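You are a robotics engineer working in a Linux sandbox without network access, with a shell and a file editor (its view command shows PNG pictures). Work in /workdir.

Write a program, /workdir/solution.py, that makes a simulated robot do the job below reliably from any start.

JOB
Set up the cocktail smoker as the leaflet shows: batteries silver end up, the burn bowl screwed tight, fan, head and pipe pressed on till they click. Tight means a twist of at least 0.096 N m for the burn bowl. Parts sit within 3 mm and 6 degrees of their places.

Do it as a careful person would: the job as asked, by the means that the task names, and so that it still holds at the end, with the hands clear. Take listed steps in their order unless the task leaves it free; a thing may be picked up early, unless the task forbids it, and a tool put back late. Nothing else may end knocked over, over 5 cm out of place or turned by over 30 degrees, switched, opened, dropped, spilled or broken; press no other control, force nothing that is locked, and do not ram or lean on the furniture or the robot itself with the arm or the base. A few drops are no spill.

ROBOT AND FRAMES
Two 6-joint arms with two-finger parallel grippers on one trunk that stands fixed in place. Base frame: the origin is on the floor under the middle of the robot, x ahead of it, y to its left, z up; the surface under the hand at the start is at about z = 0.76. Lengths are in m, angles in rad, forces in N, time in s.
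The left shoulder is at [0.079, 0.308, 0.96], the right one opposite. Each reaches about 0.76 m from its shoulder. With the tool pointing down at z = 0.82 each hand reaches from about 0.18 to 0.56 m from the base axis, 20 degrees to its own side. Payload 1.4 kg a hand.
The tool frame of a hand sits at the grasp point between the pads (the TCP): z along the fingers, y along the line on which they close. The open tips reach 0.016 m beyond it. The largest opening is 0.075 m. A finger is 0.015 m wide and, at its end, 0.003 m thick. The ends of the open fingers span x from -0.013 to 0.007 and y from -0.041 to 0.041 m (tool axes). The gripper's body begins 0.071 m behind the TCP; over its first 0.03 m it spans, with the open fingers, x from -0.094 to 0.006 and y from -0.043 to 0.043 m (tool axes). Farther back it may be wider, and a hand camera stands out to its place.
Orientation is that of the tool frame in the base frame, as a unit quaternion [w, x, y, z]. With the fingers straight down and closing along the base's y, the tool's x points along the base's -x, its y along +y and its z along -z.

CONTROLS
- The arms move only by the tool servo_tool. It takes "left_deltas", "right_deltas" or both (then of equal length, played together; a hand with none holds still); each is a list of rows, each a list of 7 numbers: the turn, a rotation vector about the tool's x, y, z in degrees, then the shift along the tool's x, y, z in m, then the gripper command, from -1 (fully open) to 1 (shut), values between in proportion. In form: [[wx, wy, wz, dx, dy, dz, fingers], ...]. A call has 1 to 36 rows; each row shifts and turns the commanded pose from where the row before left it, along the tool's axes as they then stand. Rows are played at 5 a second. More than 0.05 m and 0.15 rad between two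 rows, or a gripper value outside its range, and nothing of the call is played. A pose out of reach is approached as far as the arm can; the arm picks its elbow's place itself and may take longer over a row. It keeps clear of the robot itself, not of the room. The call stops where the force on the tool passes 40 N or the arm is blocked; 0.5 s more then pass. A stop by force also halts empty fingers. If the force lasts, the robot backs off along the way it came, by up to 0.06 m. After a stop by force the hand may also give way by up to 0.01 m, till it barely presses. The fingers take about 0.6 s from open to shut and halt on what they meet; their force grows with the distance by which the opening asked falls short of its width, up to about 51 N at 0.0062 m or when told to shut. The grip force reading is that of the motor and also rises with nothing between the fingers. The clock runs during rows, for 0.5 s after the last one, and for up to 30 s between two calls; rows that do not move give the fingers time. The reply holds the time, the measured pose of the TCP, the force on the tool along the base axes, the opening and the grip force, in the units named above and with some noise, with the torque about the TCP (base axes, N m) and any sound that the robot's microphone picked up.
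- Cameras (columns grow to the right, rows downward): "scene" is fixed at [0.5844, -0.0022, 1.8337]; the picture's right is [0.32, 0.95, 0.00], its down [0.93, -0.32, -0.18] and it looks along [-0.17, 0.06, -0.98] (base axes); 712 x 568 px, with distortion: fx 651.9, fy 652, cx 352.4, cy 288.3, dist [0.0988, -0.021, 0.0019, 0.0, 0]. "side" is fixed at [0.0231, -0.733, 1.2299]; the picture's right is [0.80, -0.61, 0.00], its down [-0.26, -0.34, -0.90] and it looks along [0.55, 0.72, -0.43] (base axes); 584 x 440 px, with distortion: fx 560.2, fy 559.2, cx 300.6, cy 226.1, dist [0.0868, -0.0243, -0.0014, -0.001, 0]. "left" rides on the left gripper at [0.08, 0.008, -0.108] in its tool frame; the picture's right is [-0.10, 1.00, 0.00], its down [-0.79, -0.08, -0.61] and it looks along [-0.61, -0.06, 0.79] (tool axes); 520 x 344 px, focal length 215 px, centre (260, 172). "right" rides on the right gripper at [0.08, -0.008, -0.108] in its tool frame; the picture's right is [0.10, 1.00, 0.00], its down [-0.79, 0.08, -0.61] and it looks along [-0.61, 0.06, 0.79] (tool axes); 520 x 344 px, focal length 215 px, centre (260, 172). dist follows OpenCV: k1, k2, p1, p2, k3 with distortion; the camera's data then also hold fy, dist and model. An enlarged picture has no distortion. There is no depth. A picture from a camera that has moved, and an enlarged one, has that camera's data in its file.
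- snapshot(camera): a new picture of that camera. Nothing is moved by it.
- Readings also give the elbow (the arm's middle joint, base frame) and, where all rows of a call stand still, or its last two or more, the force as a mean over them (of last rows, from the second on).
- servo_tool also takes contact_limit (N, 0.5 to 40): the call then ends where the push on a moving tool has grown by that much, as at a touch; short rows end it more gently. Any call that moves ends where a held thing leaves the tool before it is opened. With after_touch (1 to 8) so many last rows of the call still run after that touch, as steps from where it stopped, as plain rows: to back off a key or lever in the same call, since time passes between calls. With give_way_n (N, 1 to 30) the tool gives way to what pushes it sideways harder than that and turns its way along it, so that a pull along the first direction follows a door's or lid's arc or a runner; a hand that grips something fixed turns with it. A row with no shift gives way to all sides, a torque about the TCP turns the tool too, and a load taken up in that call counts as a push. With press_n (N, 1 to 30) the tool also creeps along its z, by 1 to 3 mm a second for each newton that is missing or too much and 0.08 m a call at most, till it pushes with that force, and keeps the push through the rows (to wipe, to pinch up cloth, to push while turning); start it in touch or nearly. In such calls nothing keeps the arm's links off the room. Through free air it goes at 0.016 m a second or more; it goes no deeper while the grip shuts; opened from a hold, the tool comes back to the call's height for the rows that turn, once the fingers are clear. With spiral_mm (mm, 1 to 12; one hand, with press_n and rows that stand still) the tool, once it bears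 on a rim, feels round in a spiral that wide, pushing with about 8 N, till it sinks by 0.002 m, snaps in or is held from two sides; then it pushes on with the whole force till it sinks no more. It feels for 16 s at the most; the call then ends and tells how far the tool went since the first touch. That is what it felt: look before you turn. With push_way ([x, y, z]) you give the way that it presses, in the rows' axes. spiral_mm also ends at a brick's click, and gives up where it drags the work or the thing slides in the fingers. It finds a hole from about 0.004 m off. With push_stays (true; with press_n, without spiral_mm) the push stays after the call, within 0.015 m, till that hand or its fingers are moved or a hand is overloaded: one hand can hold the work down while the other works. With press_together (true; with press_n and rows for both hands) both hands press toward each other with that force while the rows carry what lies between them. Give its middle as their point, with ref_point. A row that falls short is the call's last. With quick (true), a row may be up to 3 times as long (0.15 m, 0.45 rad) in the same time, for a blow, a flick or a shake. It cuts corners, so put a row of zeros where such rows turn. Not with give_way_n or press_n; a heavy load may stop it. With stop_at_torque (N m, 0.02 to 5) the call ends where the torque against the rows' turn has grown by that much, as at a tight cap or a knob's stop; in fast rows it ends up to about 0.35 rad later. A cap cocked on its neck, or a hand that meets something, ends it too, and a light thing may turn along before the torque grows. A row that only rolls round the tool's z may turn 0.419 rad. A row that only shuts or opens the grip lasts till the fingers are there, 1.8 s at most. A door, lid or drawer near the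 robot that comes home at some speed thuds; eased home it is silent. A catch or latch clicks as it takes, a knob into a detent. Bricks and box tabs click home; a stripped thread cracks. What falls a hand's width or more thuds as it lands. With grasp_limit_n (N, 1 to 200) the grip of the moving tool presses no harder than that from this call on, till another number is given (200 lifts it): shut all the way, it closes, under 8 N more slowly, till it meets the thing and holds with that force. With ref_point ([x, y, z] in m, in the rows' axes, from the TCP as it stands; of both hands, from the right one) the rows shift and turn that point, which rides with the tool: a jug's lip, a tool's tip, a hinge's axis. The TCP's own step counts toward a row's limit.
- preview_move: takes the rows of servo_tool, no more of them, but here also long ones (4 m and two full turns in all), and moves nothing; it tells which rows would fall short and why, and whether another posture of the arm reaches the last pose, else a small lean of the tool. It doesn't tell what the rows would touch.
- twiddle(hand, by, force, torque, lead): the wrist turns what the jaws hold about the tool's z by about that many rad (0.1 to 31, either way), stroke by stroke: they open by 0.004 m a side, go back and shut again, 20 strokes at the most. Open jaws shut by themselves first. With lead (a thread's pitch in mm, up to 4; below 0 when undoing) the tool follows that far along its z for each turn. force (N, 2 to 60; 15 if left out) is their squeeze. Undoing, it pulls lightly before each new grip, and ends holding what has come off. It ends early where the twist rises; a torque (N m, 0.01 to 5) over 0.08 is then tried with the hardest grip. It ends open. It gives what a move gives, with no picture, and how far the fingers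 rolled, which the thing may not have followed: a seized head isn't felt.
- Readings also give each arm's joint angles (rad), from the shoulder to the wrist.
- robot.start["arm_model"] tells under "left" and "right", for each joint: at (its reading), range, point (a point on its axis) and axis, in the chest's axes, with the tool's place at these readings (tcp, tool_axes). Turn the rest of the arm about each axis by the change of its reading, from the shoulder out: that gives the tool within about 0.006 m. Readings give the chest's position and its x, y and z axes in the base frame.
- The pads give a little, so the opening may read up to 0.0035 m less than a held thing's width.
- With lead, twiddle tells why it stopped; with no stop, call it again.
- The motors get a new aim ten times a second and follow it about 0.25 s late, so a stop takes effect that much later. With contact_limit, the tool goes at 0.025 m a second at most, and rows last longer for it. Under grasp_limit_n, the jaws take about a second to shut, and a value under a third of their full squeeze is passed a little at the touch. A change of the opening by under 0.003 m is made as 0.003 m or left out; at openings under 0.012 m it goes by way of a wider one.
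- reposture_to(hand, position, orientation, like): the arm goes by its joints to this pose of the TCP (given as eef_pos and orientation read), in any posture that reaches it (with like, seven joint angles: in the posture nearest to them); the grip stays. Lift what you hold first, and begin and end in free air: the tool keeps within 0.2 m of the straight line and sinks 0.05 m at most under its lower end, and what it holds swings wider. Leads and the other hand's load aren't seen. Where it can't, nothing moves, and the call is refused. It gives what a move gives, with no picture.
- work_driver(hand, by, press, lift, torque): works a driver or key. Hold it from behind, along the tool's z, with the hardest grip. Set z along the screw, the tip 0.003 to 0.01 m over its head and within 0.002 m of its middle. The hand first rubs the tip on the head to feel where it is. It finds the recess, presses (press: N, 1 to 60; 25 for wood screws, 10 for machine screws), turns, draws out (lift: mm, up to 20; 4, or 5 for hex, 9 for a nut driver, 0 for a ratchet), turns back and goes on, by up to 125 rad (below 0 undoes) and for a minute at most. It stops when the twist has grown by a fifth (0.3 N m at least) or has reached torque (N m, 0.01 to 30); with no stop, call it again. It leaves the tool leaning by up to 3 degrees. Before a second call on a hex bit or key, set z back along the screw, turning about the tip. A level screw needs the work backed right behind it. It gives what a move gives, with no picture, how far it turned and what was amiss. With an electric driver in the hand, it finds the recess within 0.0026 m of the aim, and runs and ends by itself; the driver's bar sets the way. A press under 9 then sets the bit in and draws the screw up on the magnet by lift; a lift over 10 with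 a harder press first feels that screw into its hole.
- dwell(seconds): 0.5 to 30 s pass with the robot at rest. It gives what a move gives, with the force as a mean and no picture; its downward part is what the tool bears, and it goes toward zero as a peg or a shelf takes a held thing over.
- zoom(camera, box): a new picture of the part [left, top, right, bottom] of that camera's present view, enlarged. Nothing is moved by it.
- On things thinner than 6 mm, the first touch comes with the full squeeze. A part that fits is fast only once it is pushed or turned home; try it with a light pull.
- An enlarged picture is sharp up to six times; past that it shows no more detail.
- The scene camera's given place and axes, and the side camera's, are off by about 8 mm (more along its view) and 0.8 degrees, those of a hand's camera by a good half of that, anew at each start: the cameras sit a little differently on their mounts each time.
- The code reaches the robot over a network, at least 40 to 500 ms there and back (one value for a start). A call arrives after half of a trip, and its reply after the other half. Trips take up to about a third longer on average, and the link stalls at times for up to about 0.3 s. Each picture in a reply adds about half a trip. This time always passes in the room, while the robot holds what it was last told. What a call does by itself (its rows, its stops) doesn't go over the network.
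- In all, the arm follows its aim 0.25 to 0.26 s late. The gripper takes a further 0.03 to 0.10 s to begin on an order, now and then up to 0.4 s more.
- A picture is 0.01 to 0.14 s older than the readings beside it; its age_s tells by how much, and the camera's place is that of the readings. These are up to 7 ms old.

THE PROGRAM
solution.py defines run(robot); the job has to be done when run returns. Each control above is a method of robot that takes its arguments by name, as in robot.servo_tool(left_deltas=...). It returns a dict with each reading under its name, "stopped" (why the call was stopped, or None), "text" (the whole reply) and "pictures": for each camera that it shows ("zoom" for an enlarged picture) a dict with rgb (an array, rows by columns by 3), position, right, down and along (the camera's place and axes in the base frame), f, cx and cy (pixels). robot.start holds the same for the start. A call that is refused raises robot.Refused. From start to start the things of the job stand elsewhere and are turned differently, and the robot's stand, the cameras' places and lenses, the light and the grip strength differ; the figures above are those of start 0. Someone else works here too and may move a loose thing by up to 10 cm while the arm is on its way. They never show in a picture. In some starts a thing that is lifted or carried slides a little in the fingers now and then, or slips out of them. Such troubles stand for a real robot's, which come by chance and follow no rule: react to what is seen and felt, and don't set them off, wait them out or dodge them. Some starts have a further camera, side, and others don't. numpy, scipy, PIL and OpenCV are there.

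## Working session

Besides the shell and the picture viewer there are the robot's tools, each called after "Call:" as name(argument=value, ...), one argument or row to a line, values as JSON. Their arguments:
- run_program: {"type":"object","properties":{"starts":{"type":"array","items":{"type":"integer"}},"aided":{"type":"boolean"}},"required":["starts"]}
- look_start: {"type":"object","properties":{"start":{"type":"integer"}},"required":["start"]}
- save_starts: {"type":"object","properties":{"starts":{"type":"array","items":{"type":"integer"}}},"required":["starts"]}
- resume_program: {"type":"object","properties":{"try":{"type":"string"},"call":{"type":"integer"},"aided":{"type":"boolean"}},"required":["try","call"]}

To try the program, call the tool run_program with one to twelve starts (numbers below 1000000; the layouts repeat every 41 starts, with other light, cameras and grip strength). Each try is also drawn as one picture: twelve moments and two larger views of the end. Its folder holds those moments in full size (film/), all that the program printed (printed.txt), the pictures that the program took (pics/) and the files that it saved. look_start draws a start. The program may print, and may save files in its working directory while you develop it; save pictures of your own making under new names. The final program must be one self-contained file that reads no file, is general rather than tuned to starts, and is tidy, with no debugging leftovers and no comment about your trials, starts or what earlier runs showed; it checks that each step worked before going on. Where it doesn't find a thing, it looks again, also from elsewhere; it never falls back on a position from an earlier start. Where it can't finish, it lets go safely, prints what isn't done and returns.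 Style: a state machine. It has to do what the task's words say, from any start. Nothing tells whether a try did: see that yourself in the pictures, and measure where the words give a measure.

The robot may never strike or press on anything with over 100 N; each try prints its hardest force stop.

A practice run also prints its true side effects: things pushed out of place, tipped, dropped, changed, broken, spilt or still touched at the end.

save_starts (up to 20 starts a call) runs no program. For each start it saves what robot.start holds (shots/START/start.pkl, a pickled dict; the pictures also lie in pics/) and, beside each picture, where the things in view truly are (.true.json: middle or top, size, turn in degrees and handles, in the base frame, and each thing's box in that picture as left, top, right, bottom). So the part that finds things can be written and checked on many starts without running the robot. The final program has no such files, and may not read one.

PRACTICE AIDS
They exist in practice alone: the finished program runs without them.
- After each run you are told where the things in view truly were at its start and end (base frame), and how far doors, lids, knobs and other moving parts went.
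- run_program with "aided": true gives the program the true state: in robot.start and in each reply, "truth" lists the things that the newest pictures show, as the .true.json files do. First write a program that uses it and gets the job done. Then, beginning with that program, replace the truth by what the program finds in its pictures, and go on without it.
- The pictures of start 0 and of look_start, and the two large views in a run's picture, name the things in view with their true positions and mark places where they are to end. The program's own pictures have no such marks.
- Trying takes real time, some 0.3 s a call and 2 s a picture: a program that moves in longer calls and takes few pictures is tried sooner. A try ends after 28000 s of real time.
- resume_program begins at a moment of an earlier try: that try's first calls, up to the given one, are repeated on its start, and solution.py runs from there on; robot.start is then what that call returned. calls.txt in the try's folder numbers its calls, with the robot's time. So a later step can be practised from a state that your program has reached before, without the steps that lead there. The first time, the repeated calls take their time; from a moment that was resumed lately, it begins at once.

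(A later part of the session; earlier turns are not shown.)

Call:
run_program(
  starts=[0,1,2,3,4,5,6,7,8,9,10,11],
  aided=true,
)

```text
start 0: the program ran to its end; ended at 109 s after 58 calls; force stops 0; side effects: none; picture: runs/007_start0/film.png
truly, at the start (base frame, m): battery middle [0.517, -0.176, 0.799], turned -90.0 degrees; battery middle [0.516, -0.228, 0.799], turned -90.0 degrees; oak pellet middle [0.516, -0.28, 0.789], turned -90.0 degrees; rocks glass middle [0.466, 0.255, 0.792], turned -93.0 degrees; ice ball middle [0.486, 0.369, 0.783], turned -103.0 degrees; smoke dome middle [0.651, 0.307, 0.825], turned -105.0 degrees; fan wheel middle [0.439, -0.176, 0.767], turned -88.0 degrees; smoker head middle [0.402, -0.26, 0.782], turned -96.0 degrees; burn bowl middle [0.377, -0.368, 0.773], turned -105.0 degrees; smoke pipe middle [0.623, -0.338, 0.815], turned 72.0 degrees; parts holder middle [0.516, -0.228, 0.774], turned -90.0 degrees; ice mould middle [0.486, 0.369, 0.765], turned -103.0 degrees; smoker board middle [0.546, 0.009, 0.806], turned -94.0 degrees; parts holder middle [0.623, -0.339, 0.791], turned -108.0 degrees
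truly, at the end (base frame, m): battery middle [0.517, -0.176, 0.799], turned -90.0 degrees; battery middle [0.516, -0.228, 0.799], turned -90.0 degrees; oak pellet middle [0.516, -0.28, 0.789], turned -90.0 degrees; rocks glass middle [0.466, 0.255, 0.792], turned -93.0 degrees; ice ball middle [0.486, 0.369, 0.783], turned -103.0 degrees; smoke dome middle [0.651, 0.307, 0.825], turned -105.0 degrees; fan wheel middle [0.439, -0.176, 0.767], turned -88.0 degrees; smoker head middle [0.402, -0.26, 0.782], turned -96.0 degrees; burn bowl middle [0.377, -0.368, 0.773], turned -105.0 degrees; smoke pipe middle [0.623, -0.338, 0.815], turned 72.0 degrees; parts holder middle [0.516, -0.228, 0.774], turned -90.0 degrees; parts holder middle [0.623, -0.339, 0.791], turned -108.0 degrees; smoker board middle [0.546, 0.009, 0.806], turned -94.0 degrees; leaflet middle [0.721, -0.013, 0.905], turned -95.0 degrees

start 1: the program ran to its end; ended at 111 s after 57 calls; force stops 0; side effects: none; picture: runs/007_start1/film.png
truly, at the start (base frame, m): battery middle [0.566, -0.234, 0.799], turned -99.0 degrees; battery middle [0.557, -0.285, 0.799], turned -99.0 degrees; oak pellet middle [0.549, -0.337, 0.789], turned -99.0 degrees; rocks glass middle [0.423, 0.205, 0.792], turned -119.0 degrees; ice ball middle [0.543, 0.201, 0.783], turned -132.0 degrees; smoke dome middle [0.673, 0.304, 0.825], turned -70.0 degrees; fan wheel middle [0.471, -0.196, 0.767], turned -129.0 degrees; smoker head middle [0.421, -0.303, 0.782], turned -122.0 degrees; burn bowl middle [0.548, -0.4, 0.773], turned -108.0 degrees; smoke pipe middle [0.72, -0.333, 0.815], turned 81.0 degrees; saucer middle [0.191, -0.82, 0.93], turned 177.0 degrees; smoker board middle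 [0.556, 0.01, 0.806], turned -93.0 degrees; ice mould middle [0.543, 0.201, 0.765], turned -132.0 degrees; top left island unit drawer middle [-0.044, -0.734, 0.783], slid to 0.0 (shut 0.0, open 0.475); hibiscus bottle middle [0.51, -0.717, 0.793], turned 0.0 degrees
truly, at the end (base frame, m): battery middle [0.566, -0.234, 0.799], turned -99.0 degrees; battery middle [0.557, -0.285, 0.799], turned -99.0 degrees; oak pellet middle [0.549, -0.337, 0.789], turned -99.0 degrees; rocks glass middle [0.423, 0.205, 0.792], turned -119.0 degrees; ice ball middle [0.543, 0.201, 0.783], turned -132.0 degrees; smoke dome middle [0.673, 0.304, 0.825], turned -70.0 degrees; fan wheel middle [0.471, -0.196, 0.767], turned -129.0 degrees; smoker head middle [0.421, -0.303, 0.782], turned -122.0 degrees; burn bowl middle [0.548, -0.4, 0.773], turned -108.0 degrees; smoke pipe middle [0.72, -0.333, 0.815], turned 81.0 degrees; parts holder middle [0.557, -0.285, 0.774], turned -99.0 degrees; smoker board middle [0.556, 0.01, 0.806], turned -93.0 degrees; parts holder middle [0.72, -0.334, 0.791], turned -99.0 degrees; leaflet middle [0.719, 0.003, 0.905], turned -93.0 degrees
truly, parts that move: top left island unit drawer slides from 0 (shut) to 475 (open) mm: 0 at the start, 0 to 0 on the way, 0 at the end

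start 2: the program ran to its end; ended at 101 s after 55 calls; force stops 0; side effects: none; picture: runs/007_start2/film.png
truly, at the start (base frame, m): battery middle [0.518, -0.104, 0.799], turned -74.0 degrees; battery middle [0.532, -0.154, 0.799], turned -74.0 degrees; oak pellet middle [0.546, -0.204, 0.789], turned -74.0 degrees; rocks glass middle [0.337, 0.311, 0.792], turned -90.0 degrees; ice ball middle [0.464, 0.449, 0.783], turned -121.0 degrees; smoke dome middle [0.519, 0.323, 0.825], turned -80.0 degrees; fan wheel middle [0.385, -0.079, 0.767], turned -57.0 degrees; smoker head middle [0.421, -0.212, 0.782], turned -61.0 degrees; burn bowl middle [0.484, -0.287, 0.773], turned -99.0 degrees; smoke pipe middle [0.637, -0.21, 0.815], turned 88.0 degrees; saucer middle [0.276, -0.767, 0.93], turned -175.0 degrees; smoker board middle [0.519, 0.107, 0.806], turned -85.0 degrees; top left island unit drawer middle [0.031, -0.714, 0.783], slid to 0.0 (shut 0.0, open 0.475); hibiscus bottle middle [0.577, -0.619, 0.793], turned 8.0 degrees; parts holder middle [0.532, -0.154, 0.774], turned -74.0 degrees; leaflet middle [0.692, 0.114, 0.905], turned -84.0 degrees
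truly, at the end (base frame, m): battery middle [0.518, -0.104, 0.799], turned -74.0 degrees; battery middle [0.532, -0.154, 0.799], turned -74.0 degrees; oak pellet middle [0.546, -0.204, 0.789], turned -74.0 degrees; rocks glass middle [0.337, 0.311, 0.792], turned -90.0 degrees; ice ball middle [0.464, 0.449, 0.783], turned -121.0 degrees; smoke dome middle [0.519, 0.323, 0.825], turned -80.0 degrees; fan wheel middle [0.385, -0.079, 0.767], turned -57.0 degrees; smoker head middle [0.421, -0.212, 0.782], turned -61.0 degrees; burn bowl middle [0.484, -0.287, 0.773], turned -99.0 degrees; smoke pipe middle [0.637, -0.21, 0.815], turned 88.0 degrees; parts holder middle [0.532, -0.154, 0.774], turned -74.0 degrees; parts holder middle [0.637, -0.211, 0.791], turned -92.0 degrees; smoker board middle [0.519, 0.107, 0.806], turned -85.0 degrees; hibiscus bottle middle [0.577, -0.619, 0.793], turned 8.0 degrees; ice mould middle [0.464, 0.449, 0.765], turned -121.0 degrees
truly, parts that move: top left island unit drawer slides from 0 (shut) to 475 (open) mm: 0 at the start, 0 to 0 on the way, 0 at the end

start 3: the program ran to its end; ended at 120 s after 58 calls; force stops 0; side effects: none; picture: runs/007_start3/film.png
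truly, at the start (base frame, m): battery middle [0.531, -0.216, 0.799], turned -80.0 degrees; battery middle [0.54, -0.268, 0.799], turned -80.0 degrees; oak pellet middle [0.549, -0.319, 0.789], turned -80.0 degrees; rocks glass middle [0.4, 0.235, 0.792], turned -108.0 degrees; ice ball middle [0.485, 0.312, 0.783], turned -88.0 degrees; smoke dome middle [0.651, 0.309, 0.825], turned -68.0 degrees; fan wheel middle [0.412, -0.186, 0.767], turned -111.0 degrees; smoker head middle [0.414, -0.325, 0.782], turned -93.0 degrees; burn bowl middle [0.506, -0.39, 0.773], turned -108.0 degrees; smoke pipe middle [0.709, -0.353, 0.815], turned 101.0 degrees; parts holder middle [0.54, -0.268, 0.774], turned -80.0 degrees; smoker board middle [0.538, -0.008, 0.806], turned -95.0 degrees; ice mould middle [0.485, 0.312, 0.765], turned -88.0 degrees; leaflet middle [0.704, -0.022, 0.905], turned -94.0 degrees
truly, at the end (base frame, m): battery middle [0.531, -0.216, 0.799], turned -80.0 degrees; battery middle [0.54, -0.268, 0.799], turned -80.0 degrees; oak pellet middle [0.549, -0.319, 0.789], turned -80.0 degrees; rocks glass middle [0.4, 0.235, 0.792], turned -108.0 degrees; ice ball middle [0.485, 0.312, 0.783], turned -88.0 degrees; smoke dome middle [0.651, 0.309, 0.825], turned -68.0 degrees; fan wheel middle [0.412, -0.186, 0.767], turned -111.0 degrees; smoker head middle [0.414, -0.325, 0.782], turned -93.0 degrees; burn bowl middle [0.506, -0.39, 0.773], turned -108.0 degrees; smoke pipe middle [0.709, -0.353, 0.815], turned 101.0 degrees; parts holder middle [0.54, -0.268, 0.774], turned -80.0 degrees; smoker board middle [0.538, -0.008, 0.806], turned -95.0 degrees; parts holder middle [0.709, -0.354, 0.791], turned -79.0 degrees; leaflet middle [0.704,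 -0.022, 0.905], turned -94.0 degrees
truly, parts that move: top left island unit drawer slides from 0 (shut) to 475 (open) mm: 0 at the start, 0 to 0 on the way, 0 at the end

start 4: the program ran to its end; ended at 115 s after 57 calls; force stops 0; side effects: none; picture: runs/007_start4/film.png
truly, at the start (base frame, m): battery middle [0.529, -0.101, 0.799], turned -87.0 degrees; battery middle [0.532, -0.153, 0.799], turned -87.0 degrees; oak pellet middle [0.535, -0.205, 0.789], turned -87.0 degrees; rocks glass middle [0.355, 0.265, 0.792], turned -88.0 degrees; ice ball middle [0.36, 0.401, 0.783], turned -88.0 degrees; smoke dome middle [0.55, 0.388, 0.825], turned -66.0 degrees; fan wheel middle [0.418, -0.115, 0.767], turned -49.0 degrees; smoker head middle [0.46, -0.233, 0.782], turned -87.0 degrees; burn bowl middle [0.408, -0.302, 0.773], turned -88.0 degrees; smoke pipe middle [0.622, -0.246, 0.815], turned 86.0 degrees; saucer middle [0.233, -0.778, 0.93], turned -179.0 degrees; smoker board middle [0.528, 0.08, 0.806], turned -89.0 degrees; ice mould middle [0.36, 0.401, 0.765], turned -88.0 degrees; hibiscus bottle middle [0.542, -0.648, 0.793], turned 4.0 degrees; top left island unit drawer middle [-0.008, -0.711, 0.783], slid to 0.0 (shut 0.0, open 0.475); leaflet middle [0.704, 0.082, 0.905], turned -88.0 degrees
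truly, at the end (base frame, m): battery middle [0.529, -0.101, 0.799], turned -87.0 degrees; battery middle [0.532, -0.153, 0.799], turned -87.0 degrees; oak pellet middle [0.535, -0.205, 0.789], turned -87.0 degrees; rocks glass middle [0.355, 0.265, 0.792], turned -88.0 degrees; ice ball middle [0.36, 0.401, 0.783], turned -88.0 degrees; smoke dome middle [0.55, 0.388, 0.825], turned -66.0 degrees; fan wheel middle [0.418, -0.115, 0.767], turned -49.0 degrees; smoker head middle [0.46, -0.233, 0.782], turned -87.0 degrees; burn bowl middle [0.408, -0.302, 0.773], turned -88.0 degrees; smoke pipe middle [0.622, -0.246, 0.815], turned 86.0 degrees; parts holder middle [0.532, -0.153, 0.774], turned -87.0 degrees; parts holder middle [0.622, -0.247, 0.791], turned -94.0 degrees; smoker board middle [0.528, 0.08, 0.806], turned -89.0 degrees; ice mould middle [0.36, 0.401, 0.765], turned -88.0 degrees; hibiscus bottle middle [0.542, -0.648, 0.793], turned 4.0 degrees; leaflet middle [0.704, 0.082, 0.905], turned -88.0 degrees
truly, parts that move: top left island unit drawer slides from 0 (shut) to 475 (open) mm: 0 at the start, 0 to 0 on the way, 0 at the end

start 5: the program ran to its end; ended at 108 s after 58 calls; force stops 0; side effects: none; picture: runs/007_start5/film.png
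truly, at the start (base frame, m): battery middle [0.524, -0.221, 0.799], turned -99.0 degrees; battery middle [0.516, -0.272, 0.799], turned -99.0 degrees; oak pellet middle [0.507, -0.324, 0.789], turned -99.0 degrees; rocks glass middle [0.401, 0.184, 0.792], turned -62.0 degrees; ice ball middle [0.441, 0.339, 0.783], turned -70.0 degrees; smoke dome middle [0.562, 0.293, 0.825], turned -92.0 degrees; fan wheel middle [0.455, -0.2, 0.767], turned -95.0 degrees; smoker head middle [0.374, -0.285, 0.782], turned -107.0 degrees; burn bowl middle [0.39, -0.384, 0.773], turned -73.0 degrees; smoke pipe middle [0.683, -0.343, 0.815], turned 53.0 degrees; parts holder middle [0.516, -0.272, 0.774], turned -99.0 degrees; smoker board middle [0.519, 0.004, 0.806], turned -96.0 degrees; ice mould middle [0.441, 0.339, 0.765], turned -70.0 degrees; leaflet middle [0.686, -0.021, 0.905], turned -98.0 degrees; parts holder middle [0.683, -0.344, 0.791], turned -127.0 degrees
truly, at the end (base frame, m): battery middle [0.524, -0.221, 0.799], turned -99.0 degrees; battery middle [0.516, -0.272, 0.799], turned -99.0 degrees; oak pellet middle [0.507, -0.324, 0.789], turned -99.0 degrees; rocks glass middle [0.401, 0.184, 0.792], turned -62.0 degrees; ice ball middle [0.441, 0.339, 0.783], turned -70.0 degrees; smoke dome middle [0.562, 0.293, 0.825], turned -92.0 degrees; fan wheel middle [0.455, -0.2, 0.767], turned -95.0 degrees; smoker head middle [0.374, -0.285, 0.782], turned -107.0 degrees; burn bowl middle [0.39, -0.384, 0.773], turned -73.0 degrees; smoke pipe middle [0.683, -0.343, 0.815], turned 53.0 degrees; parts holder middle [0.516, -0.272, 0.774], turned -99.0 degrees; smoker board middle [0.519, 0.004, 0.806], turned -96.0 degrees; parts holder middle [0.683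, -0.344, 0.791], turned -127.0 degrees; leaflet middle [0.686, -0.021, 0.905], turned -98.0 degrees

start 6: the program ran to its end; ended at 100 s after 53 calls; force stops 0; side effects: none; picture: runs/007_start6/film.png
truly, at the start (base frame, m): battery middle [0.54, -0.213, 0.799], turned -104.0 degrees; battery middle [0.528, -0.263, 0.799], turned -104.0 degrees; oak pellet middle [0.515, -0.314, 0.789], turned -104.0 degrees; rocks glass middle [0.392, 0.179, 0.792], turned -124.0 degrees; ice ball middle [0.444, 0.276, 0.783], turned -106.0 degrees; smoke dome middle [0.573, 0.319, 0.825], turned -113.0 degrees; fan wheel middle [0.412, -0.068, 0.767], turned -80.0 degrees; smoker head middle [0.389, -0.259, 0.782], turned -88.0 degrees; burn bowl middle [0.35, -0.329, 0.773], turned -81.0 degrees; smoke pipe middle [0.644, -0.307, 0.815], turned 101.0 degrees; parts holder middle [0.528, -0.263, 0.774], turned -104.0 degrees; smoker board middle [0.539, 0.034, 0.806], turned -92.0 degrees; ice mould middle [0.444, 0.276, 0.765], turned -106.0 degrees; parts holder middle [0.644, -0.308, 0.791], turned -79.0 degrees
truly, at the end (base frame, m): battery middle [0.54, -0.213, 0.799], turned -104.0 degrees; battery middle [0.528, -0.263, 0.799], turned -104.0 degrees; oak pellet middle [0.515, -0.314, 0.789], turned -104.0 degrees; rocks glass middle [0.392, 0.179, 0.792], turned -124.0 degrees; ice ball middle [0.444, 0.276, 0.783], turned -106.0 degrees; smoke dome middle [0.573, 0.319, 0.825], turned -113.0 degrees; fan wheel middle [0.412, -0.068, 0.767], turned -80.0 degrees; smoker head middle [0.389, -0.259, 0.782], turned -88.0 degrees; burn bowl middle [0.35, -0.329, 0.773], turned -81.0 degrees; smoke pipe middle [0.644, -0.307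, 0.815], turned 101.0 degrees; parts holder middle [0.528, -0.263, 0.774], turned -104.0 degrees; parts holder middle [0.644, -0.308, 0.791], turned -79.0 degrees; smoker board middle [0.539, 0.034, 0.806], turned -92.0 degrees; leaflet middle [0.722, 0.026, 0.905], turned -93.0 degrees
truly, parts that move: top left island unit drawer slides from 0 (shut) to 475 (open) mm: 0 at the start, 0 to 0 on the way, 0 at the end

start 7: the program ran to its end; ended at 108 s after 58 calls; force stops 0; side effects: none; picture: runs/007_start7/film.png
truly, at the start (base frame, m): battery middle [0.525, -0.087, 0.799], turned -81.0 degrees; battery middle [0.533, -0.138, 0.799], turned -81.0 degrees; oak pellet middle [0.542, -0.189, 0.789], turned -81.0 degrees; rocks glass middle [0.37, 0.267, 0.792], turned -78.0 degrees; ice ball middle [0.366, 0.417, 0.783], turned -62.0 degrees; smoke dome middle [0.531, 0.406, 0.825], turned -94.0 degrees; fan wheel middle [0.387, 0.01, 0.767], turned -73.0 degrees; smoker head middle [0.459, -0.208, 0.782], turned -87.0 degrees; burn bowl middle [0.375, -0.238, 0.773], turned -67.0 degrees; smoke pipe middle [0.659, -0.206, 0.815], turned 110.0 degrees; smoker board middle [0.516, 0.121, 0.806], turned -84.0 degrees; saucer middle [0.289, -0.757, 0.93], turned -174.0 degrees; ice mould middle [0.366, 0.417, 0.765], turned -62.0 degrees; leaflet middle [0.676, 0.122, 0.905], turned -83.0 degrees; top left island unit drawer middle [0.043, -0.709, 0.783], slid to 0.0 (shut 0.0, open 0.475); hibiscus bottle middle [0.587, -0.603, 0.793], turned 9.0 degrees
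truly, at the end (base frame, m): battery middle [0.525, -0.087, 0.799], turned -81.0 degrees; battery middle [0.533, -0.138, 0.799], turned -81.0 degrees; oak pellet middle [0.542, -0.189, 0.789], turned -81.0 degrees; rocks glass middle [0.37, 0.267, 0.792], turned -78.0 degrees; ice ball middle [0.366, 0.417, 0.783], turned -62.0 degrees; smoke dome middle [0.531, 0.406, 0.825], turned -94.0 degrees; fan wheel middle [0.387, 0.01, 0.767], turned -73.0 degrees; smoker head middle [0.459, -0.208, 0.782], turned -87.0 degrees; burn bowl middle [0.375, -0.238, 0.773], turned -67.0 degrees; smoke pipe middle [0.659, -0.206, 0.815], turned 110.0 degrees; parts holder middle [0.533, -0.138, 0.774], turned -81.0 degrees; parts holder middle [0.659, -0.207, 0.791], turned -70.0 degrees; smoker board middle [0.516, 0.121, 0.806], turned -84.0 degrees; ice mould middle [0.366, 0.417, 0.765], turned -62.0 degrees; hibiscus bottle middle [0.587, -0.603, 0.793], turned 9.0 degrees
truly, parts that move: top left island unit drawer slides from 0 (shut) to 475 (open) mm: 0 at the start, 0 to 0 on the way, 0 at the end

start 8: the program ran to its end; ended at 102 s after 56 calls; force stops 0; side effects: none; picture: runs/007_start8/film.png
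truly, at the start (base frame, m): battery middle [0.531, -0.171, 0.799], turned -61.0 degrees; battery middle [0.556, -0.216, 0.799], turned -61.0 degrees; oak pellet middle [0.581, -0.262, 0.789], turned -61.0 degrees; rocks glass middle [0.427, 0.336, 0.792], turned -85.0 degrees; ice ball middle [0.534, 0.294, 0.783], turned -87.0 degrees; smoke dome middle [0.637, 0.387, 0.825], turned -82.0 degrees; fan wheel middle [0.384, -0.095, 0.767], turned -82.0 degrees; smoker head middle [0.424, -0.236, 0.782], turned -95.0 degrees; burn bowl middle [0.462, -0.314, 0.773], turned -90.0 degrees; smoke pipe middle [0.727, -0.227, 0.815], turned 70.0 degrees; saucer middle [0.27, -0.778, 0.93], turned -176.0 degrees; smoker board middle [0.524, 0.092, 0.806], turned -86.0 degrees; top left island unit drawer middle [0.025, -0.722, 0.783], slid to 0.0 (shut 0.0, open 0.475); hibiscus bottle middle [0.572, -0.634, 0.793], turned 7.0 degrees; ice mould middle [0.534, 0.294, 0.765], turned -87.0 degrees
truly, at the end (base frame, m): battery middle [0.531, -0.171, 0.799], turned -61.0 degrees; battery middle [0.556, -0.216, 0.799], turned -61.0 degrees; oak pellet middle [0.581, -0.262, 0.789], turned -61.0 degrees; rocks glass middle [0.427, 0.336, 0.792], turned -85.0 degrees; ice ball middle [0.534, 0.294, 0.783], turned -87.0 degrees; smoke dome middle [0.637, 0.387, 0.825], turned -82.0 degrees; fan wheel middle [0.384, -0.095, 0.767], turned -82.0 degrees; smoker head middle [0.424, -0.236, 0.782], turned -95.0 degrees; burn bowl middle [0.462, -0.314, 0.773], turned -90.0 degrees; smoke pipe middle [0.727, -0.227, 0.815], turned 70.0 degrees; parts holder middle [0.556, -0.216, 0.774], turned -61.0 degrees; parts holder middle [0.727, -0.228, 0.791], turned -110.0 degrees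; smoker board middle [0.524, 0.092, 0.806], turned -86.0 degrees; hibiscus bottle middle [0.572, -0.634, 0.793], turned 7.0 degrees
truly, parts that move: top left island unit drawer slides from 0 (shut) to 475 (open) mm: 0 at the start, 0 to 0 on the way, 0 at the end

start 9: the program ran to its end; ended at 121 s after 58 calls; force stops 0; side effects: none; picture: runs/007_start9/film.png
truly, at the start (base frame, m): battery middle [0.57, -0.206, 0.799], turned -110.0 degrees; battery middle [0.553, -0.255, 0.799], turned -110.0 degrees; oak pellet middle [0.535, -0.304, 0.789], turned -110.0 degrees; rocks glass middle [0.469, 0.262, 0.792], turned -103.0 degrees; ice ball middle [0.472, 0.405, 0.783], turned -60.0 degrees; smoke dome middle [0.624, 0.361, 0.825], turned -103.0 degrees; fan wheel middle [0.493, -0.117, 0.767], turned -100.0 degrees; smoker head middle [0.43, -0.214, 0.782], turned -114.0 degrees; burn bowl middle [0.45, -0.308, 0.773], turned -104.0 degrees; smoke pipe middle [0.698, -0.267, 0.815], turned 102.0 degrees; parts holder middle [0.553, -0.255, 0.774], turned -110.0 degrees; smoker board middle [0.536, 0.07, 0.806], turned -89.0 degrees; parts holder middle [0.698, -0.267, 0.791], turned -78.0 degrees
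truly, at the end (base frame, m): battery middle [0.57, -0.206, 0.799], turned -110.0 degrees; battery middle [0.553, -0.255, 0.799], turned -110.0 degrees; oak pellet middle [0.535, -0.304, 0.789], turned -110.0 degrees; rocks glass middle [0.469, 0.262, 0.792], turned -103.0 degrees; ice ball middle [0.472, 0.405, 0.783], turned -60.0 degrees; smoke dome middle [0.624, 0.361, 0.825], turned -103.0 degrees; fan wheel middle [0.493, -0.117, 0.767], turned -100.0 degrees; smoker head middle [0.43, -0.214, 0.782], turned -114.0 degrees; burn bowl middle [0.45, -0.308, 0.773], turned -104.0 degrees; smoke pipe middle [0.698, -0.267, 0.815], turned 102.0 degrees; parts holder middle [0.553, -0.255, 0.774], turned -110.0 degrees; parts holder middle [0.698, -0.267, 0.791], turned -78.0 degrees; smoker board middle [0.536, 0.07, 0.806], turned -89.0 degrees; leaflet middle [0.709, 0.06, 0.905], turned -90.0 degrees; hibiscus bottle middle [0.545, -0.658, 0.793], turned 4.0 degrees
truly, parts that move: top left island unit drawer slides from 0 (shut) to 475 (open) mm: 0 at the start, 0 to 0 on the way, 0 at the end

start 10: the program ran to its end; ended at 106 s after 58 calls; force stops 0; side effects: none; picture: runs/007_start10/film.png
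truly, at the start (base frame, m): battery middle [0.587, -0.155, 0.799], turned -114.0 degrees; battery middle [0.566, -0.203, 0.799], turned -114.0 degrees; oak pellet middle [0.544, -0.25, 0.789], turned -114.0 degrees; rocks glass middle [0.406, 0.328, 0.792], turned -89.0 degrees; ice ball middle [0.466, 0.441, 0.783], turned -55.0 degrees; smoke dome middle [0.584, 0.395, 0.825], turned -82.0 degrees; fan wheel middle [0.388, -0.136, 0.767], turned -99.0 degrees; smoker head middle [0.422, -0.218, 0.782], turned -125.0 degrees; burn bowl middle [0.395, -0.325, 0.773], turned -86.0 degrees; smoke pipe middle [0.68, -0.227, 0.815], turned 91.0 degrees; saucer middle [0.29, -0.771, 0.93], turned -175.0 degrees; smoker board middle [0.524, 0.105, 0.806], turned -85.0 degrees; top left island unit drawer middle [0.044, -0.721, 0.783], slid to 0.0 (shut 0.0, open 0.475); hibiscus bottle middle [0.589, -0.62, 0.793], turned 8.0 degrees; leaflet middle [0.689, 0.112, 0.905], turned -83.0 degrees
truly, at the end (base frame, m): battery middle [0.587, -0.155, 0.799], turned -114.0 degrees; battery middle [0.566, -0.203, 0.799], turned -114.0 degrees; oak pellet middle [0.544, -0.25, 0.789], turned -114.0 degrees; rocks glass middle [0.406, 0.328, 0.792], turned -89.0 degrees; ice ball middle [0.466, 0.441, 0.783], turned -55.0 degrees; smoke dome middle [0.584, 0.395, 0.825], turned -82.0 degrees; fan wheel middle [0.388, -0.136, 0.767], turned -99.0 degrees; smoker head middle [0.422, -0.218, 0.782], turned -125.0 degrees; burn bowl middle [0.395, -0.325, 0.773], turned -86.0 degrees; smoke pipe middle [0.68, -0.227, 0.815], turned 91.0 degrees; parts holder middle [0.566, -0.203, 0.774], turned -114.0 degrees; parts holder middle [0.68, -0.228, 0.791], turned -89.0 degrees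; smoker board middle [0.524, 0.105, 0.806], turned -85.0 degrees; hibiscus bottle middle [0.589, -0.62, 0.793], turned 8.0 degrees
truly, parts that move: top left island unit drawer slides from 0 (shut) to 475 (open) mm: 0 at the start, 0 to 0 on the way, 0 at the end

start 11: the program ran to its end; ended at 106 s after 54 calls; force stops 0; side effects: none; picture: runs/007_start11/film.png
truly, at the start (base frame, m): battery middle [0.498, -0.197, 0.799], turned -85.0 degrees; battery middle [0.503, -0.249, 0.799], turned -85.0 degrees; oak pellet middle [0.507, -0.3, 0.789], turned -85.0 degrees; rocks glass middle [0.4, 0.227, 0.792], turned -105.0 degrees; ice ball middle [0.483, 0.261, 0.783], turned -110.0 degrees; smoke dome middle [0.62, 0.326, 0.825], turned -109.0 degrees; fan wheel middle [0.364, -0.112, 0.767], turned -121.0 degrees; smoker head middle [0.386, -0.298, 0.782], turned -87.0 degrees; burn bowl middle [0.439, -0.376, 0.773], turned -100.0 degrees; smoke pipe middle [0.616, -0.338, 0.815], turned 77.0 degrees; parts holder middle [0.503, -0.249, 0.774], turned -85.0 degrees; smoker board middle [0.531, 0.011, 0.806], turned -94.0 degrees; ice mould middle [0.483, 0.261, 0.765], turned -110.0 degrees; parts holder middle [0.616, -0.339, 0.791], turned -103.0 degrees; leaflet middle [0.691, -0.007, 0.905], turned -94.0 degrees
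truly, at the end (base frame, m): battery middle [0.498, -0.197, 0.799], turned -85.0 degrees; battery middle [0.503, -0.249, 0.799], turned -85.0 degrees; oak pellet middle [0.507, -0.3, 0.789], turned -85.0 degrees; rocks glass middle [0.4, 0.227, 0.792], turned -105.0 degrees; ice ball middle [0.483, 0.261, 0.783], turned -110.0 degrees; smoke dome middle [0.62, 0.326, 0.825], turned -109.0 degrees; fan wheel middle [0.364, -0.112, 0.767], turned -121.0 degrees; smoker head middle [0.386, -0.298, 0.782], turned -87.0 degrees; burn bowl middle [0.439, -0.376, 0.773], turned -100.0 degrees; smoke pipe middle [0.616, -0.338, 0.815], turned 77.0 degrees; parts holder middle [0.503, -0.249, 0.774], turned -85.0 degrees; parts holder middle [0.616, -0.339, 0.791], turned -103.0 degrees; smoker board middle [0.531, 0.011, 0.806], turned -94.0 degrees; leaflet middle [0.691, -0.007, 0.905], turned -94.0 degrees
truly, parts that move: top left island unit drawer slides from 0 (shut) to 475 (open) mm: 0 at the start, 0 to 0 on the way, 0 at the end
```

```bash
cd /workdir && ls . src exp tools runs && wc -l src/*.py
```

```text
.:
exp
old
pics
runs
shots
solution.py
src
start0
tmp
tools

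exp:
base.py
cal.py
dev.py
e1.py
e2.py
e3.py
e4.py
head.py

runs:
001_start0
003_start0
004_start0
004_start3
004_start7
005_start0
006_start0
006_start2
006_start5
006_start9
007_start0
007_start1
007_start10
007_start11
007_start2
007_start3
007_start4
007_start5
007_start6
007_start7
007_start8
007_start9

src:
arm.py
geom.py
head.py
kin.py
match.py
shape.py
things.py

tools:
b1.py
b2.py
boardm.py
dat.py
err1.py
err2.py
fing.py
fitf.py
fitp.py
fitu.py
kfit.py
kin_test.py
mk.sh
mont.py
partm.py
prof.py
show.py
stats.py
vis.py
  137 src/arm.py
   93 src/geom.py
   21 src/head.py
   66 src/kin.py
  159 src/match.py
  177 src/shape.py
  210 src/things.py
  863 total
```

```bash
cd /workdir && cat src/head.py src/geom.py src/kin.py src/arm.py exp/dev.py exp/e4.py tools/mk.sh
```

```text
"""Sets up the cocktail smoker in the order of its leaflet.

Things are found by fitting edge models to the pictures. The board serves as the target on which both
arms and their cameras are calibrated, and every part is lined up by two cameras before it goes in.
"""
from collections import namedtuple
from dataclasses import dataclass
from enum import Enum, auto
from itertools import product

import cv2
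import numpy as np
from scipy import ndimage
from scipy.optimize import least_squares
from scipy.spatial import ConvexHull
from scipy.spatial.transform import Rotation

MM = 0.001
TABLE = 0.76
UP = np.array([0.0, 0.0, 1.0])
SIDE = {"left": 1.0, "right": -1.0}


# ---------------------------------------------------------------- poses

def unit(v):
    v = np.asarray(v, float)
    return v / np.maximum(np.linalg.norm(v, axis=-1, keepdims=True), 1e-12)


def dots(a, b):
    return (a * b).sum(-1)


def rot(v):
    return Rotation.from_rotvec(v).as_matrix()


def rotvec(R):
    return Rotation.from_matrix(R).as_rotvec()


def rx(a):
    c, s = np.cos(a), np.sin(a)
    return np.array([[1, 0, 0], [0, c, -s], [0, s, c]])


def ry(a):
    c, s = np.cos(a), np.sin(a)
    return np.array([[c, 0, s], [0, 1, 0], [-s, 0, c]])


def rz(a):
    c, s = np.cos(a), np.sin(a)
    return np.array([[c, -s, 0], [s, c, 0], [0, 0, 1]])


def pose(R=np.eye(3), p=(0, 0, 0)):
    T = np.eye(4)
    T[:3, :3], T[:3, 3] = R, p
    return T


def shift(x, y, z):
    """Pose from a shift in millimetres."""
    return pose(p=np.array([x, y, z]) * MM)


def inv(T):
    return pose(T[:3, :3].T, -T[:3, :3].T @ T[:3, 3])


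def apply(T, p):
    return np.asarray(p) @ T[:3, :3].T + T[:3, 3]


def moved(T, by):
    return pose(T[:3, :3], T[:3, 3] + by)


def turned(T, R, about):
    return pose(R, about - R @ about) @ T


def between(A, B, part):
    turn = rotvec(B[:3, :3] @ A[:3, :3].T)
    return pose(rot(turn * part) @ A[:3, :3], A[:3, 3] + (B[:3, 3] - A[:3, 3]) * part)


def gap(A, B):
    """Distance and angle between two poses."""
    return np.linalg.norm(A[:3, 3] - B[:3, 3]), np.linalg.norm(rotvec(A[:3, :3].T @ B[:3, :3]))


def yaw_of(T):
    return np.arctan2(T[1, 0] - T[0, 1], T[0, 0] + T[1, 1])


def wrap(a):
    return (a + np.pi) % (2 * np.pi) - np.pi


def twist(x):
    """Pose from a turn (first three) and a shift (last three)."""
    return pose(rot(x[:3]), x[3:])


def untwist(T):
    return np.r_[rotvec(T[:3, :3]), T[:3, 3]]


def spread(turn, slide):
    """Covariance of a twist from deviations in degrees and millimetres."""
    return np.diag(np.r_[np.radians(np.broadcast_to(turn, 3)), np.broadcast_to(slide, 3) * MM] ** 2)


# ---------------------------------------------------------------- kinematics

FLIP = np.diag([-1.0, 1.0, -1.0])
UPPER, FORE, FORE_BEND = 0.264, np.hypot(0.245, 0.06), np.arctan2(0.06, 0.245)
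WRIST, HAND = 0.074, np.array([0.044, 0.0, 0.1663])
Q_MIN = np.array([-2.583, -1.536, FORE_BEND, -1.536, 0.035, -2.059])
Q_MAX = np.array([3.019, 2.059, 3.054, 1.536, 3.107, 2.059])


def shoulder(hand):
    return np.array([0.06, 0.3 * SIDE[hand], 0.96])


def bearing(hand, point):
    d = point - shoulder(hand)
    return np.arctan2(d[1], d[0])


def chain(hand, q):
    """Tool pose, and the point and axis of each joint, at joint angles q."""
    s = SIDE[hand]
    R1 = rz(-s * q[0])
    p2 = shoulder(hand) + R1 @ [0.02, 0, 0]
    R2 = R1 @ ry(q[1])
    p3 = p2 + R2 @ [0, 0, UPPER]
    R3 = R2 @ ry(q[2] - np.pi / 2)
    p4 = p3 + R3 @ [0.245, 0, 0.06]
    R4 = R3 @ ry(q[3] - np.pi / 2)
    p5 = p4 + R4 @ [0, 0, -WRIST]
    R5 = R4 @ rx(s * (q[4] - np.pi / 2))
    R = R5 @ rz(s * q[5]) @ FLIP
    points = np.array([shoulder(hand), p2, p3, p4, p5, p5])
    axes = np.array([-s * UP, R1[:, 1], R1[:, 1], R1[:, 1], s * R4[:, 0], s * R5[:, 2]])
    return pose(R, p5 + R @ HAND), points, axes


def fk(hand, q):
    return chain(hand, q)[0]


def jacobian(hand, q):
    T, points, axes = chain(hand, q)
    return np.vstack([np.cross(axes, T[:3, 3] - points).T, axes.T])


def ik(hand, T):
    """Elbow-up joint angles for a tool pose; beyond the arm's length the elbow is left straight."""
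    s = SIDE[hand]
    w = T[:3, 3] - T[:3, :3] @ HAND - shoulder(hand)
    swing = np.arctan2(w[1], w[0])
    M = rz(-swing) @ T[:3, :3] @ FLIP
    pitch, roll = np.arctan2(M[0, 2], M[2, 2]), np.arctan2(M[1, 0], M[1, 1])
    lean = -np.arcsin(np.clip(M[1, 2], -1, 1))
    r = np.hypot(w[0], w[1]) - 0.02 + WRIST * np.sin(pitch)
    z = w[2] + WRIST * np.cos(pitch)
    bend = np.arccos(np.clip((r * r + z * z - UPPER ** 2 - FORE ** 2) / (2 * UPPER * FORE), -1, 1))
    q2 = np.arctan2(r, z) - np.arctan2(FORE * np.sin(bend), UPPER + FORE * np.cos(bend))
    q3 = bend + FORE_BEND
    return np.array([-s * swing, q2, q3, pitch + np.pi - q2 - q3, np.pi / 2 + s * lean, s * roll])


def tool_axes(heading, tilt):
    """Fingers down, leaning forward by tilt in the direction heading, closing level across it."""
    return rz(heading) @ ry(-tilt) @ FLIP


# ---------------------------------------------------------------- one arm

STIFFNESS = np.array([80.0, 80.0, 80.0, 14.0, 10.0, 10.0])
FRICTION = np.array([4.0, 12.0, 9.0, 7.0, 7.5, 6.0]) * 1e-3
OPEN = 75.0


class Link:
    """The robot and its latest readings."""

    def __init__(self, robot):
        self.robot, self.readings = robot, robot.start

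    def picture(self, camera, box=None):
        if box is None:
            return self.robot.snapshot(camera=camera)["pictures"][camera]
        return self.robot.zoom(camera=camera, box=[float(v) for v in box])["pictures"]["zoom"]


class Arm:
    """One arm. Joint angles and poses are the true ones: the readings corrected by the calibration.

    A joint comes to rest short of its aim by its friction, and off it by its sag; aims allow for both.
    """

    def __init__(self, link, hand):
        self.link, self.hand = link, hand
        self.command, self.opening = self.read_pose(), OPEN
        self.offsets, self.sag, self.way = np.zeros(6), np.zeros(6), np.zeros(6)
        picture = link.robot.start["pictures"][hand]
        self.mount = inv(self.read_pose()) @ camera_pose(picture)
        self.lens = {key: picture[key] for key in ("f", "cx", "cy")}
        self.frame = np.array(picture["rgb"].shape[1::-1])
        self.heard = ""

    def read(self, name):
        return self.link.readings[f"{self.hand}_{name}"]

    def read_pose(self):
        w, x, y, z = self.read("orientation")
        return pose(Rotation.from_quat([x, y, z, w]).as_matrix(), self.read("eef_pos"))

    @property
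    def joints(self):
        return ik(self.hand, self.read_pose()) + self.offsets

    @property
    def tool(self):
        return fk(self.hand, self.joints)

    @property
    def camera(self):
        return self.tool @ self.mount

    @property
    def width(self):
        return self.read("grip_width") / MM

    def slack(self, q):
        """How far the joints q, and their readings, are from the nearest limit."""
        read = q - self.offsets
        return min((read - Q_MIN).min(), (Q_MAX - read).min(), q[2] - FORE_BEND)

    def aim(self, q):
        return q - self.offsets + self.sag + self.way * FRICTION

    def play(self, aims, **options):
        """Sends joint aims as rows. Tells whether all of them were played."""
        poses, rows = [self.command], []
        for aim in aims:
            start, end = poses[-1], fk(self.hand, np.clip(aim, Q_MIN + 0.02, Q_MAX - 0.01))
            far, turn = gap(start, end)
            count = int(max(far / 0.045, turn / 0.14)) + 1
            poses += [between(start, end, (k + 1) / count) for k in range(count)]
        for a, b in zip(poses, poses[1:]):
            step = untwist(inv(a) @ b)
            rows.append([*np.degrees(step[:3]).tolist(), *step[3:].tolist(), float(1 - 2 * self.opening / OPEN)])
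        for first in range(0, len(rows), 36):
            reply = self.link.robot.servo_tool(**{self.hand + "_deltas": rows[first:first + 36]}, **options)
            self.link.readings = reply
            self.heard += " ".join(line for line in reply["text"].splitlines() if line.startswith("sound"))
            if reply["stopped"]:
                self.command, self.way = self.read_pose(), np.zeros(6)
                return False
        self.command = poses[-1]
        return True

    def follow(self, path, pace=1.0, **options):
        """Goes through the joint angles in path, easing in and out; pace 1 is 0.15 m or 0.5 rad a second."""
        path = np.array(path)
        tools = [fk(self.hand, q) for q in path]
        steps = [max(gap(a, b)[0] / 0.03, gap(a, b)[1] / 0.1, 1e-6) / pace for a, b in zip(tools, tools[1:])]
        length = np.r_[0, np.cumsum(steps)]
        count = int(length[-1]) + 3
        done = np.cumsum(np.minimum(np.minimum(np.arange(count) + 1, count - np.arange(count)), 2.5))
        points = np.array([np.interp(np.r_[0, done] / done[-1] * length[-1], length, joint) for joint in path.T]).T
        aims, turning = [], points[0].copy()
        for q in points[1:]:
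            goes = np.abs(q - turning) > 0.001
            self.way = np.where(goes, np.sign(q - turning), self.way)
            turning = np.where(goes, q, turning)
            aims.append(self.aim(q))
        return self.play(aims + aims[-1:], **options)

    def line(self, start, end):
        far, turn = gap(start, end)
        return [ik(self.hand, between(start, end, part)) for part in np.linspace(0, 1, int(max(far / 0.01, turn / 0.05)) + 2)]

    def glide(self, T, pace=1.0, **options):
        """Takes the tool to T in a straight line."""
        return self.follow(self.line(self.tool, T), pace, **options)

    def settle(self, T, onward=-UP, point=np.zeros(3), within=0.4 * MM):
        """Brings the tool exactly to T, with every joint's friction taken up for a next move onward."""
        goal = ik(self.hand, T)
        trend = ik(self.hand, moved(T, 0.01 * onward)) - goal
        way = np.where(np.abs(trend) > 0.001, np.sign(trend), np.where(self.way == 0, 1, self.way))
        for _ in range(5):
            miss = goal - self.joints
            exact = np.linalg.norm(apply(self.tool, point) - apply(T, point)) < within and np.abs(miss).max() < 0.01
            if exact and (way == self.way).all():
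                return True
            anew = (np.abs(miss) > 0.0004) | (way != self.way)
            held, self.way = ik(self.hand, self.command), way
            aim = np.where(anew, self.aim(goal), held)
            back = anew * way * (2.4 * FRICTION + 0.005)
            if not self.play([aim - back * part for part in (1, 1, 0.4, 0.15, 0.05, 0, 0)]):
                return False
            self.sag += anew * (goal - self.joints)
        return False

    def grip(self, opening, force=200.0):
        """Sets the fingers' opening in millimetres, with no more squeeze than force."""
        self.opening = float(np.clip(opening, 0, OPEN))
        return self.play([ik(self.hand, self.command)] * 5, grasp_limit_n=float(force))


import pickle, time
np.set_printoptions(precision=4, suppress=True, linewidth=200)
LOG = open('log.txt', 'w')
def say(*a):
    print(*a, file=LOG, flush=True)

def run(robot):
    L=Link(robot);A={h:Arm(L,h) for h in SIDE};out={}
    for h,a in A.items():
        p=np.array([.16,.5*SIDE[h],1.08]);a.follow(np.linspace(a.joints,ik(h,pose(tool_axes(bearing(h,p),.3),p)),10))
    sc=robot.start['pictures']['scene'];H,W=sc['rgb'].shape[:2];pics=[]
    for i in range(3):
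        for j in range(3):
            r=robot.zoom(camera='scene',box=[W*i/3-(4 if i else 0),H*j/3-(3 if j else 0),W*(i+1)/3+(4 if i<2 else 0),H*(j+1)/3+(3 if j<2 else 0)]);pics.append((r['pictures']['zoom'],r.get('truth')))
    pickle.dump((pics,sc,robot.start['truth']),open('data.pkl','wb'))
    rng=np.random.default_rng(0);a=A['right'];h='right'
    P=np.array([.53,-.06,.98]);T0=pose(tool_axes(.3,.75),P)
    a.follow(np.linspace(a.joints,ik(h,T0),20))
    play=a.play
    def logged(aims,**k):
        r=play(aims,**k);say('   ',np.round((a.tool[:3,3]-T[:3,3])*1e3,2),np.round((a.joints-ik(h,T))*1e3,1));return r
    a.play=logged
    for k in range(5):
        T=moved(T0,rng.normal(size=3)*.002);say('settle');a.settle(T)
        if k%2: T=moved(T,-.02*UP);say('down');a.glide(T,.15);T=T0;say('up');a.glide(T,.5)
    T=pose(tool_axes(bearing(h,np.array([.4,-.25,0])),.3),[.4,-.25,.93]);a.glide(T);T0=T
    for k in range(3):
        T=moved(T0,rng.normal(size=3)*.002);say('settle');a.settle(T)
    T=moved(T,-.03*UP);say('down');a.glide(T,.25)
#!/bin/bash
cd /workdir; cat src/head.py src/geom.py src/kin.py src/shape.py src/things.py src/match.py src/arm.py "$@" > solution.py; python -c "exec(open('solution.py').read().replace(\"open('log.txt'\",\"open('/dev/null'\"))"
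```

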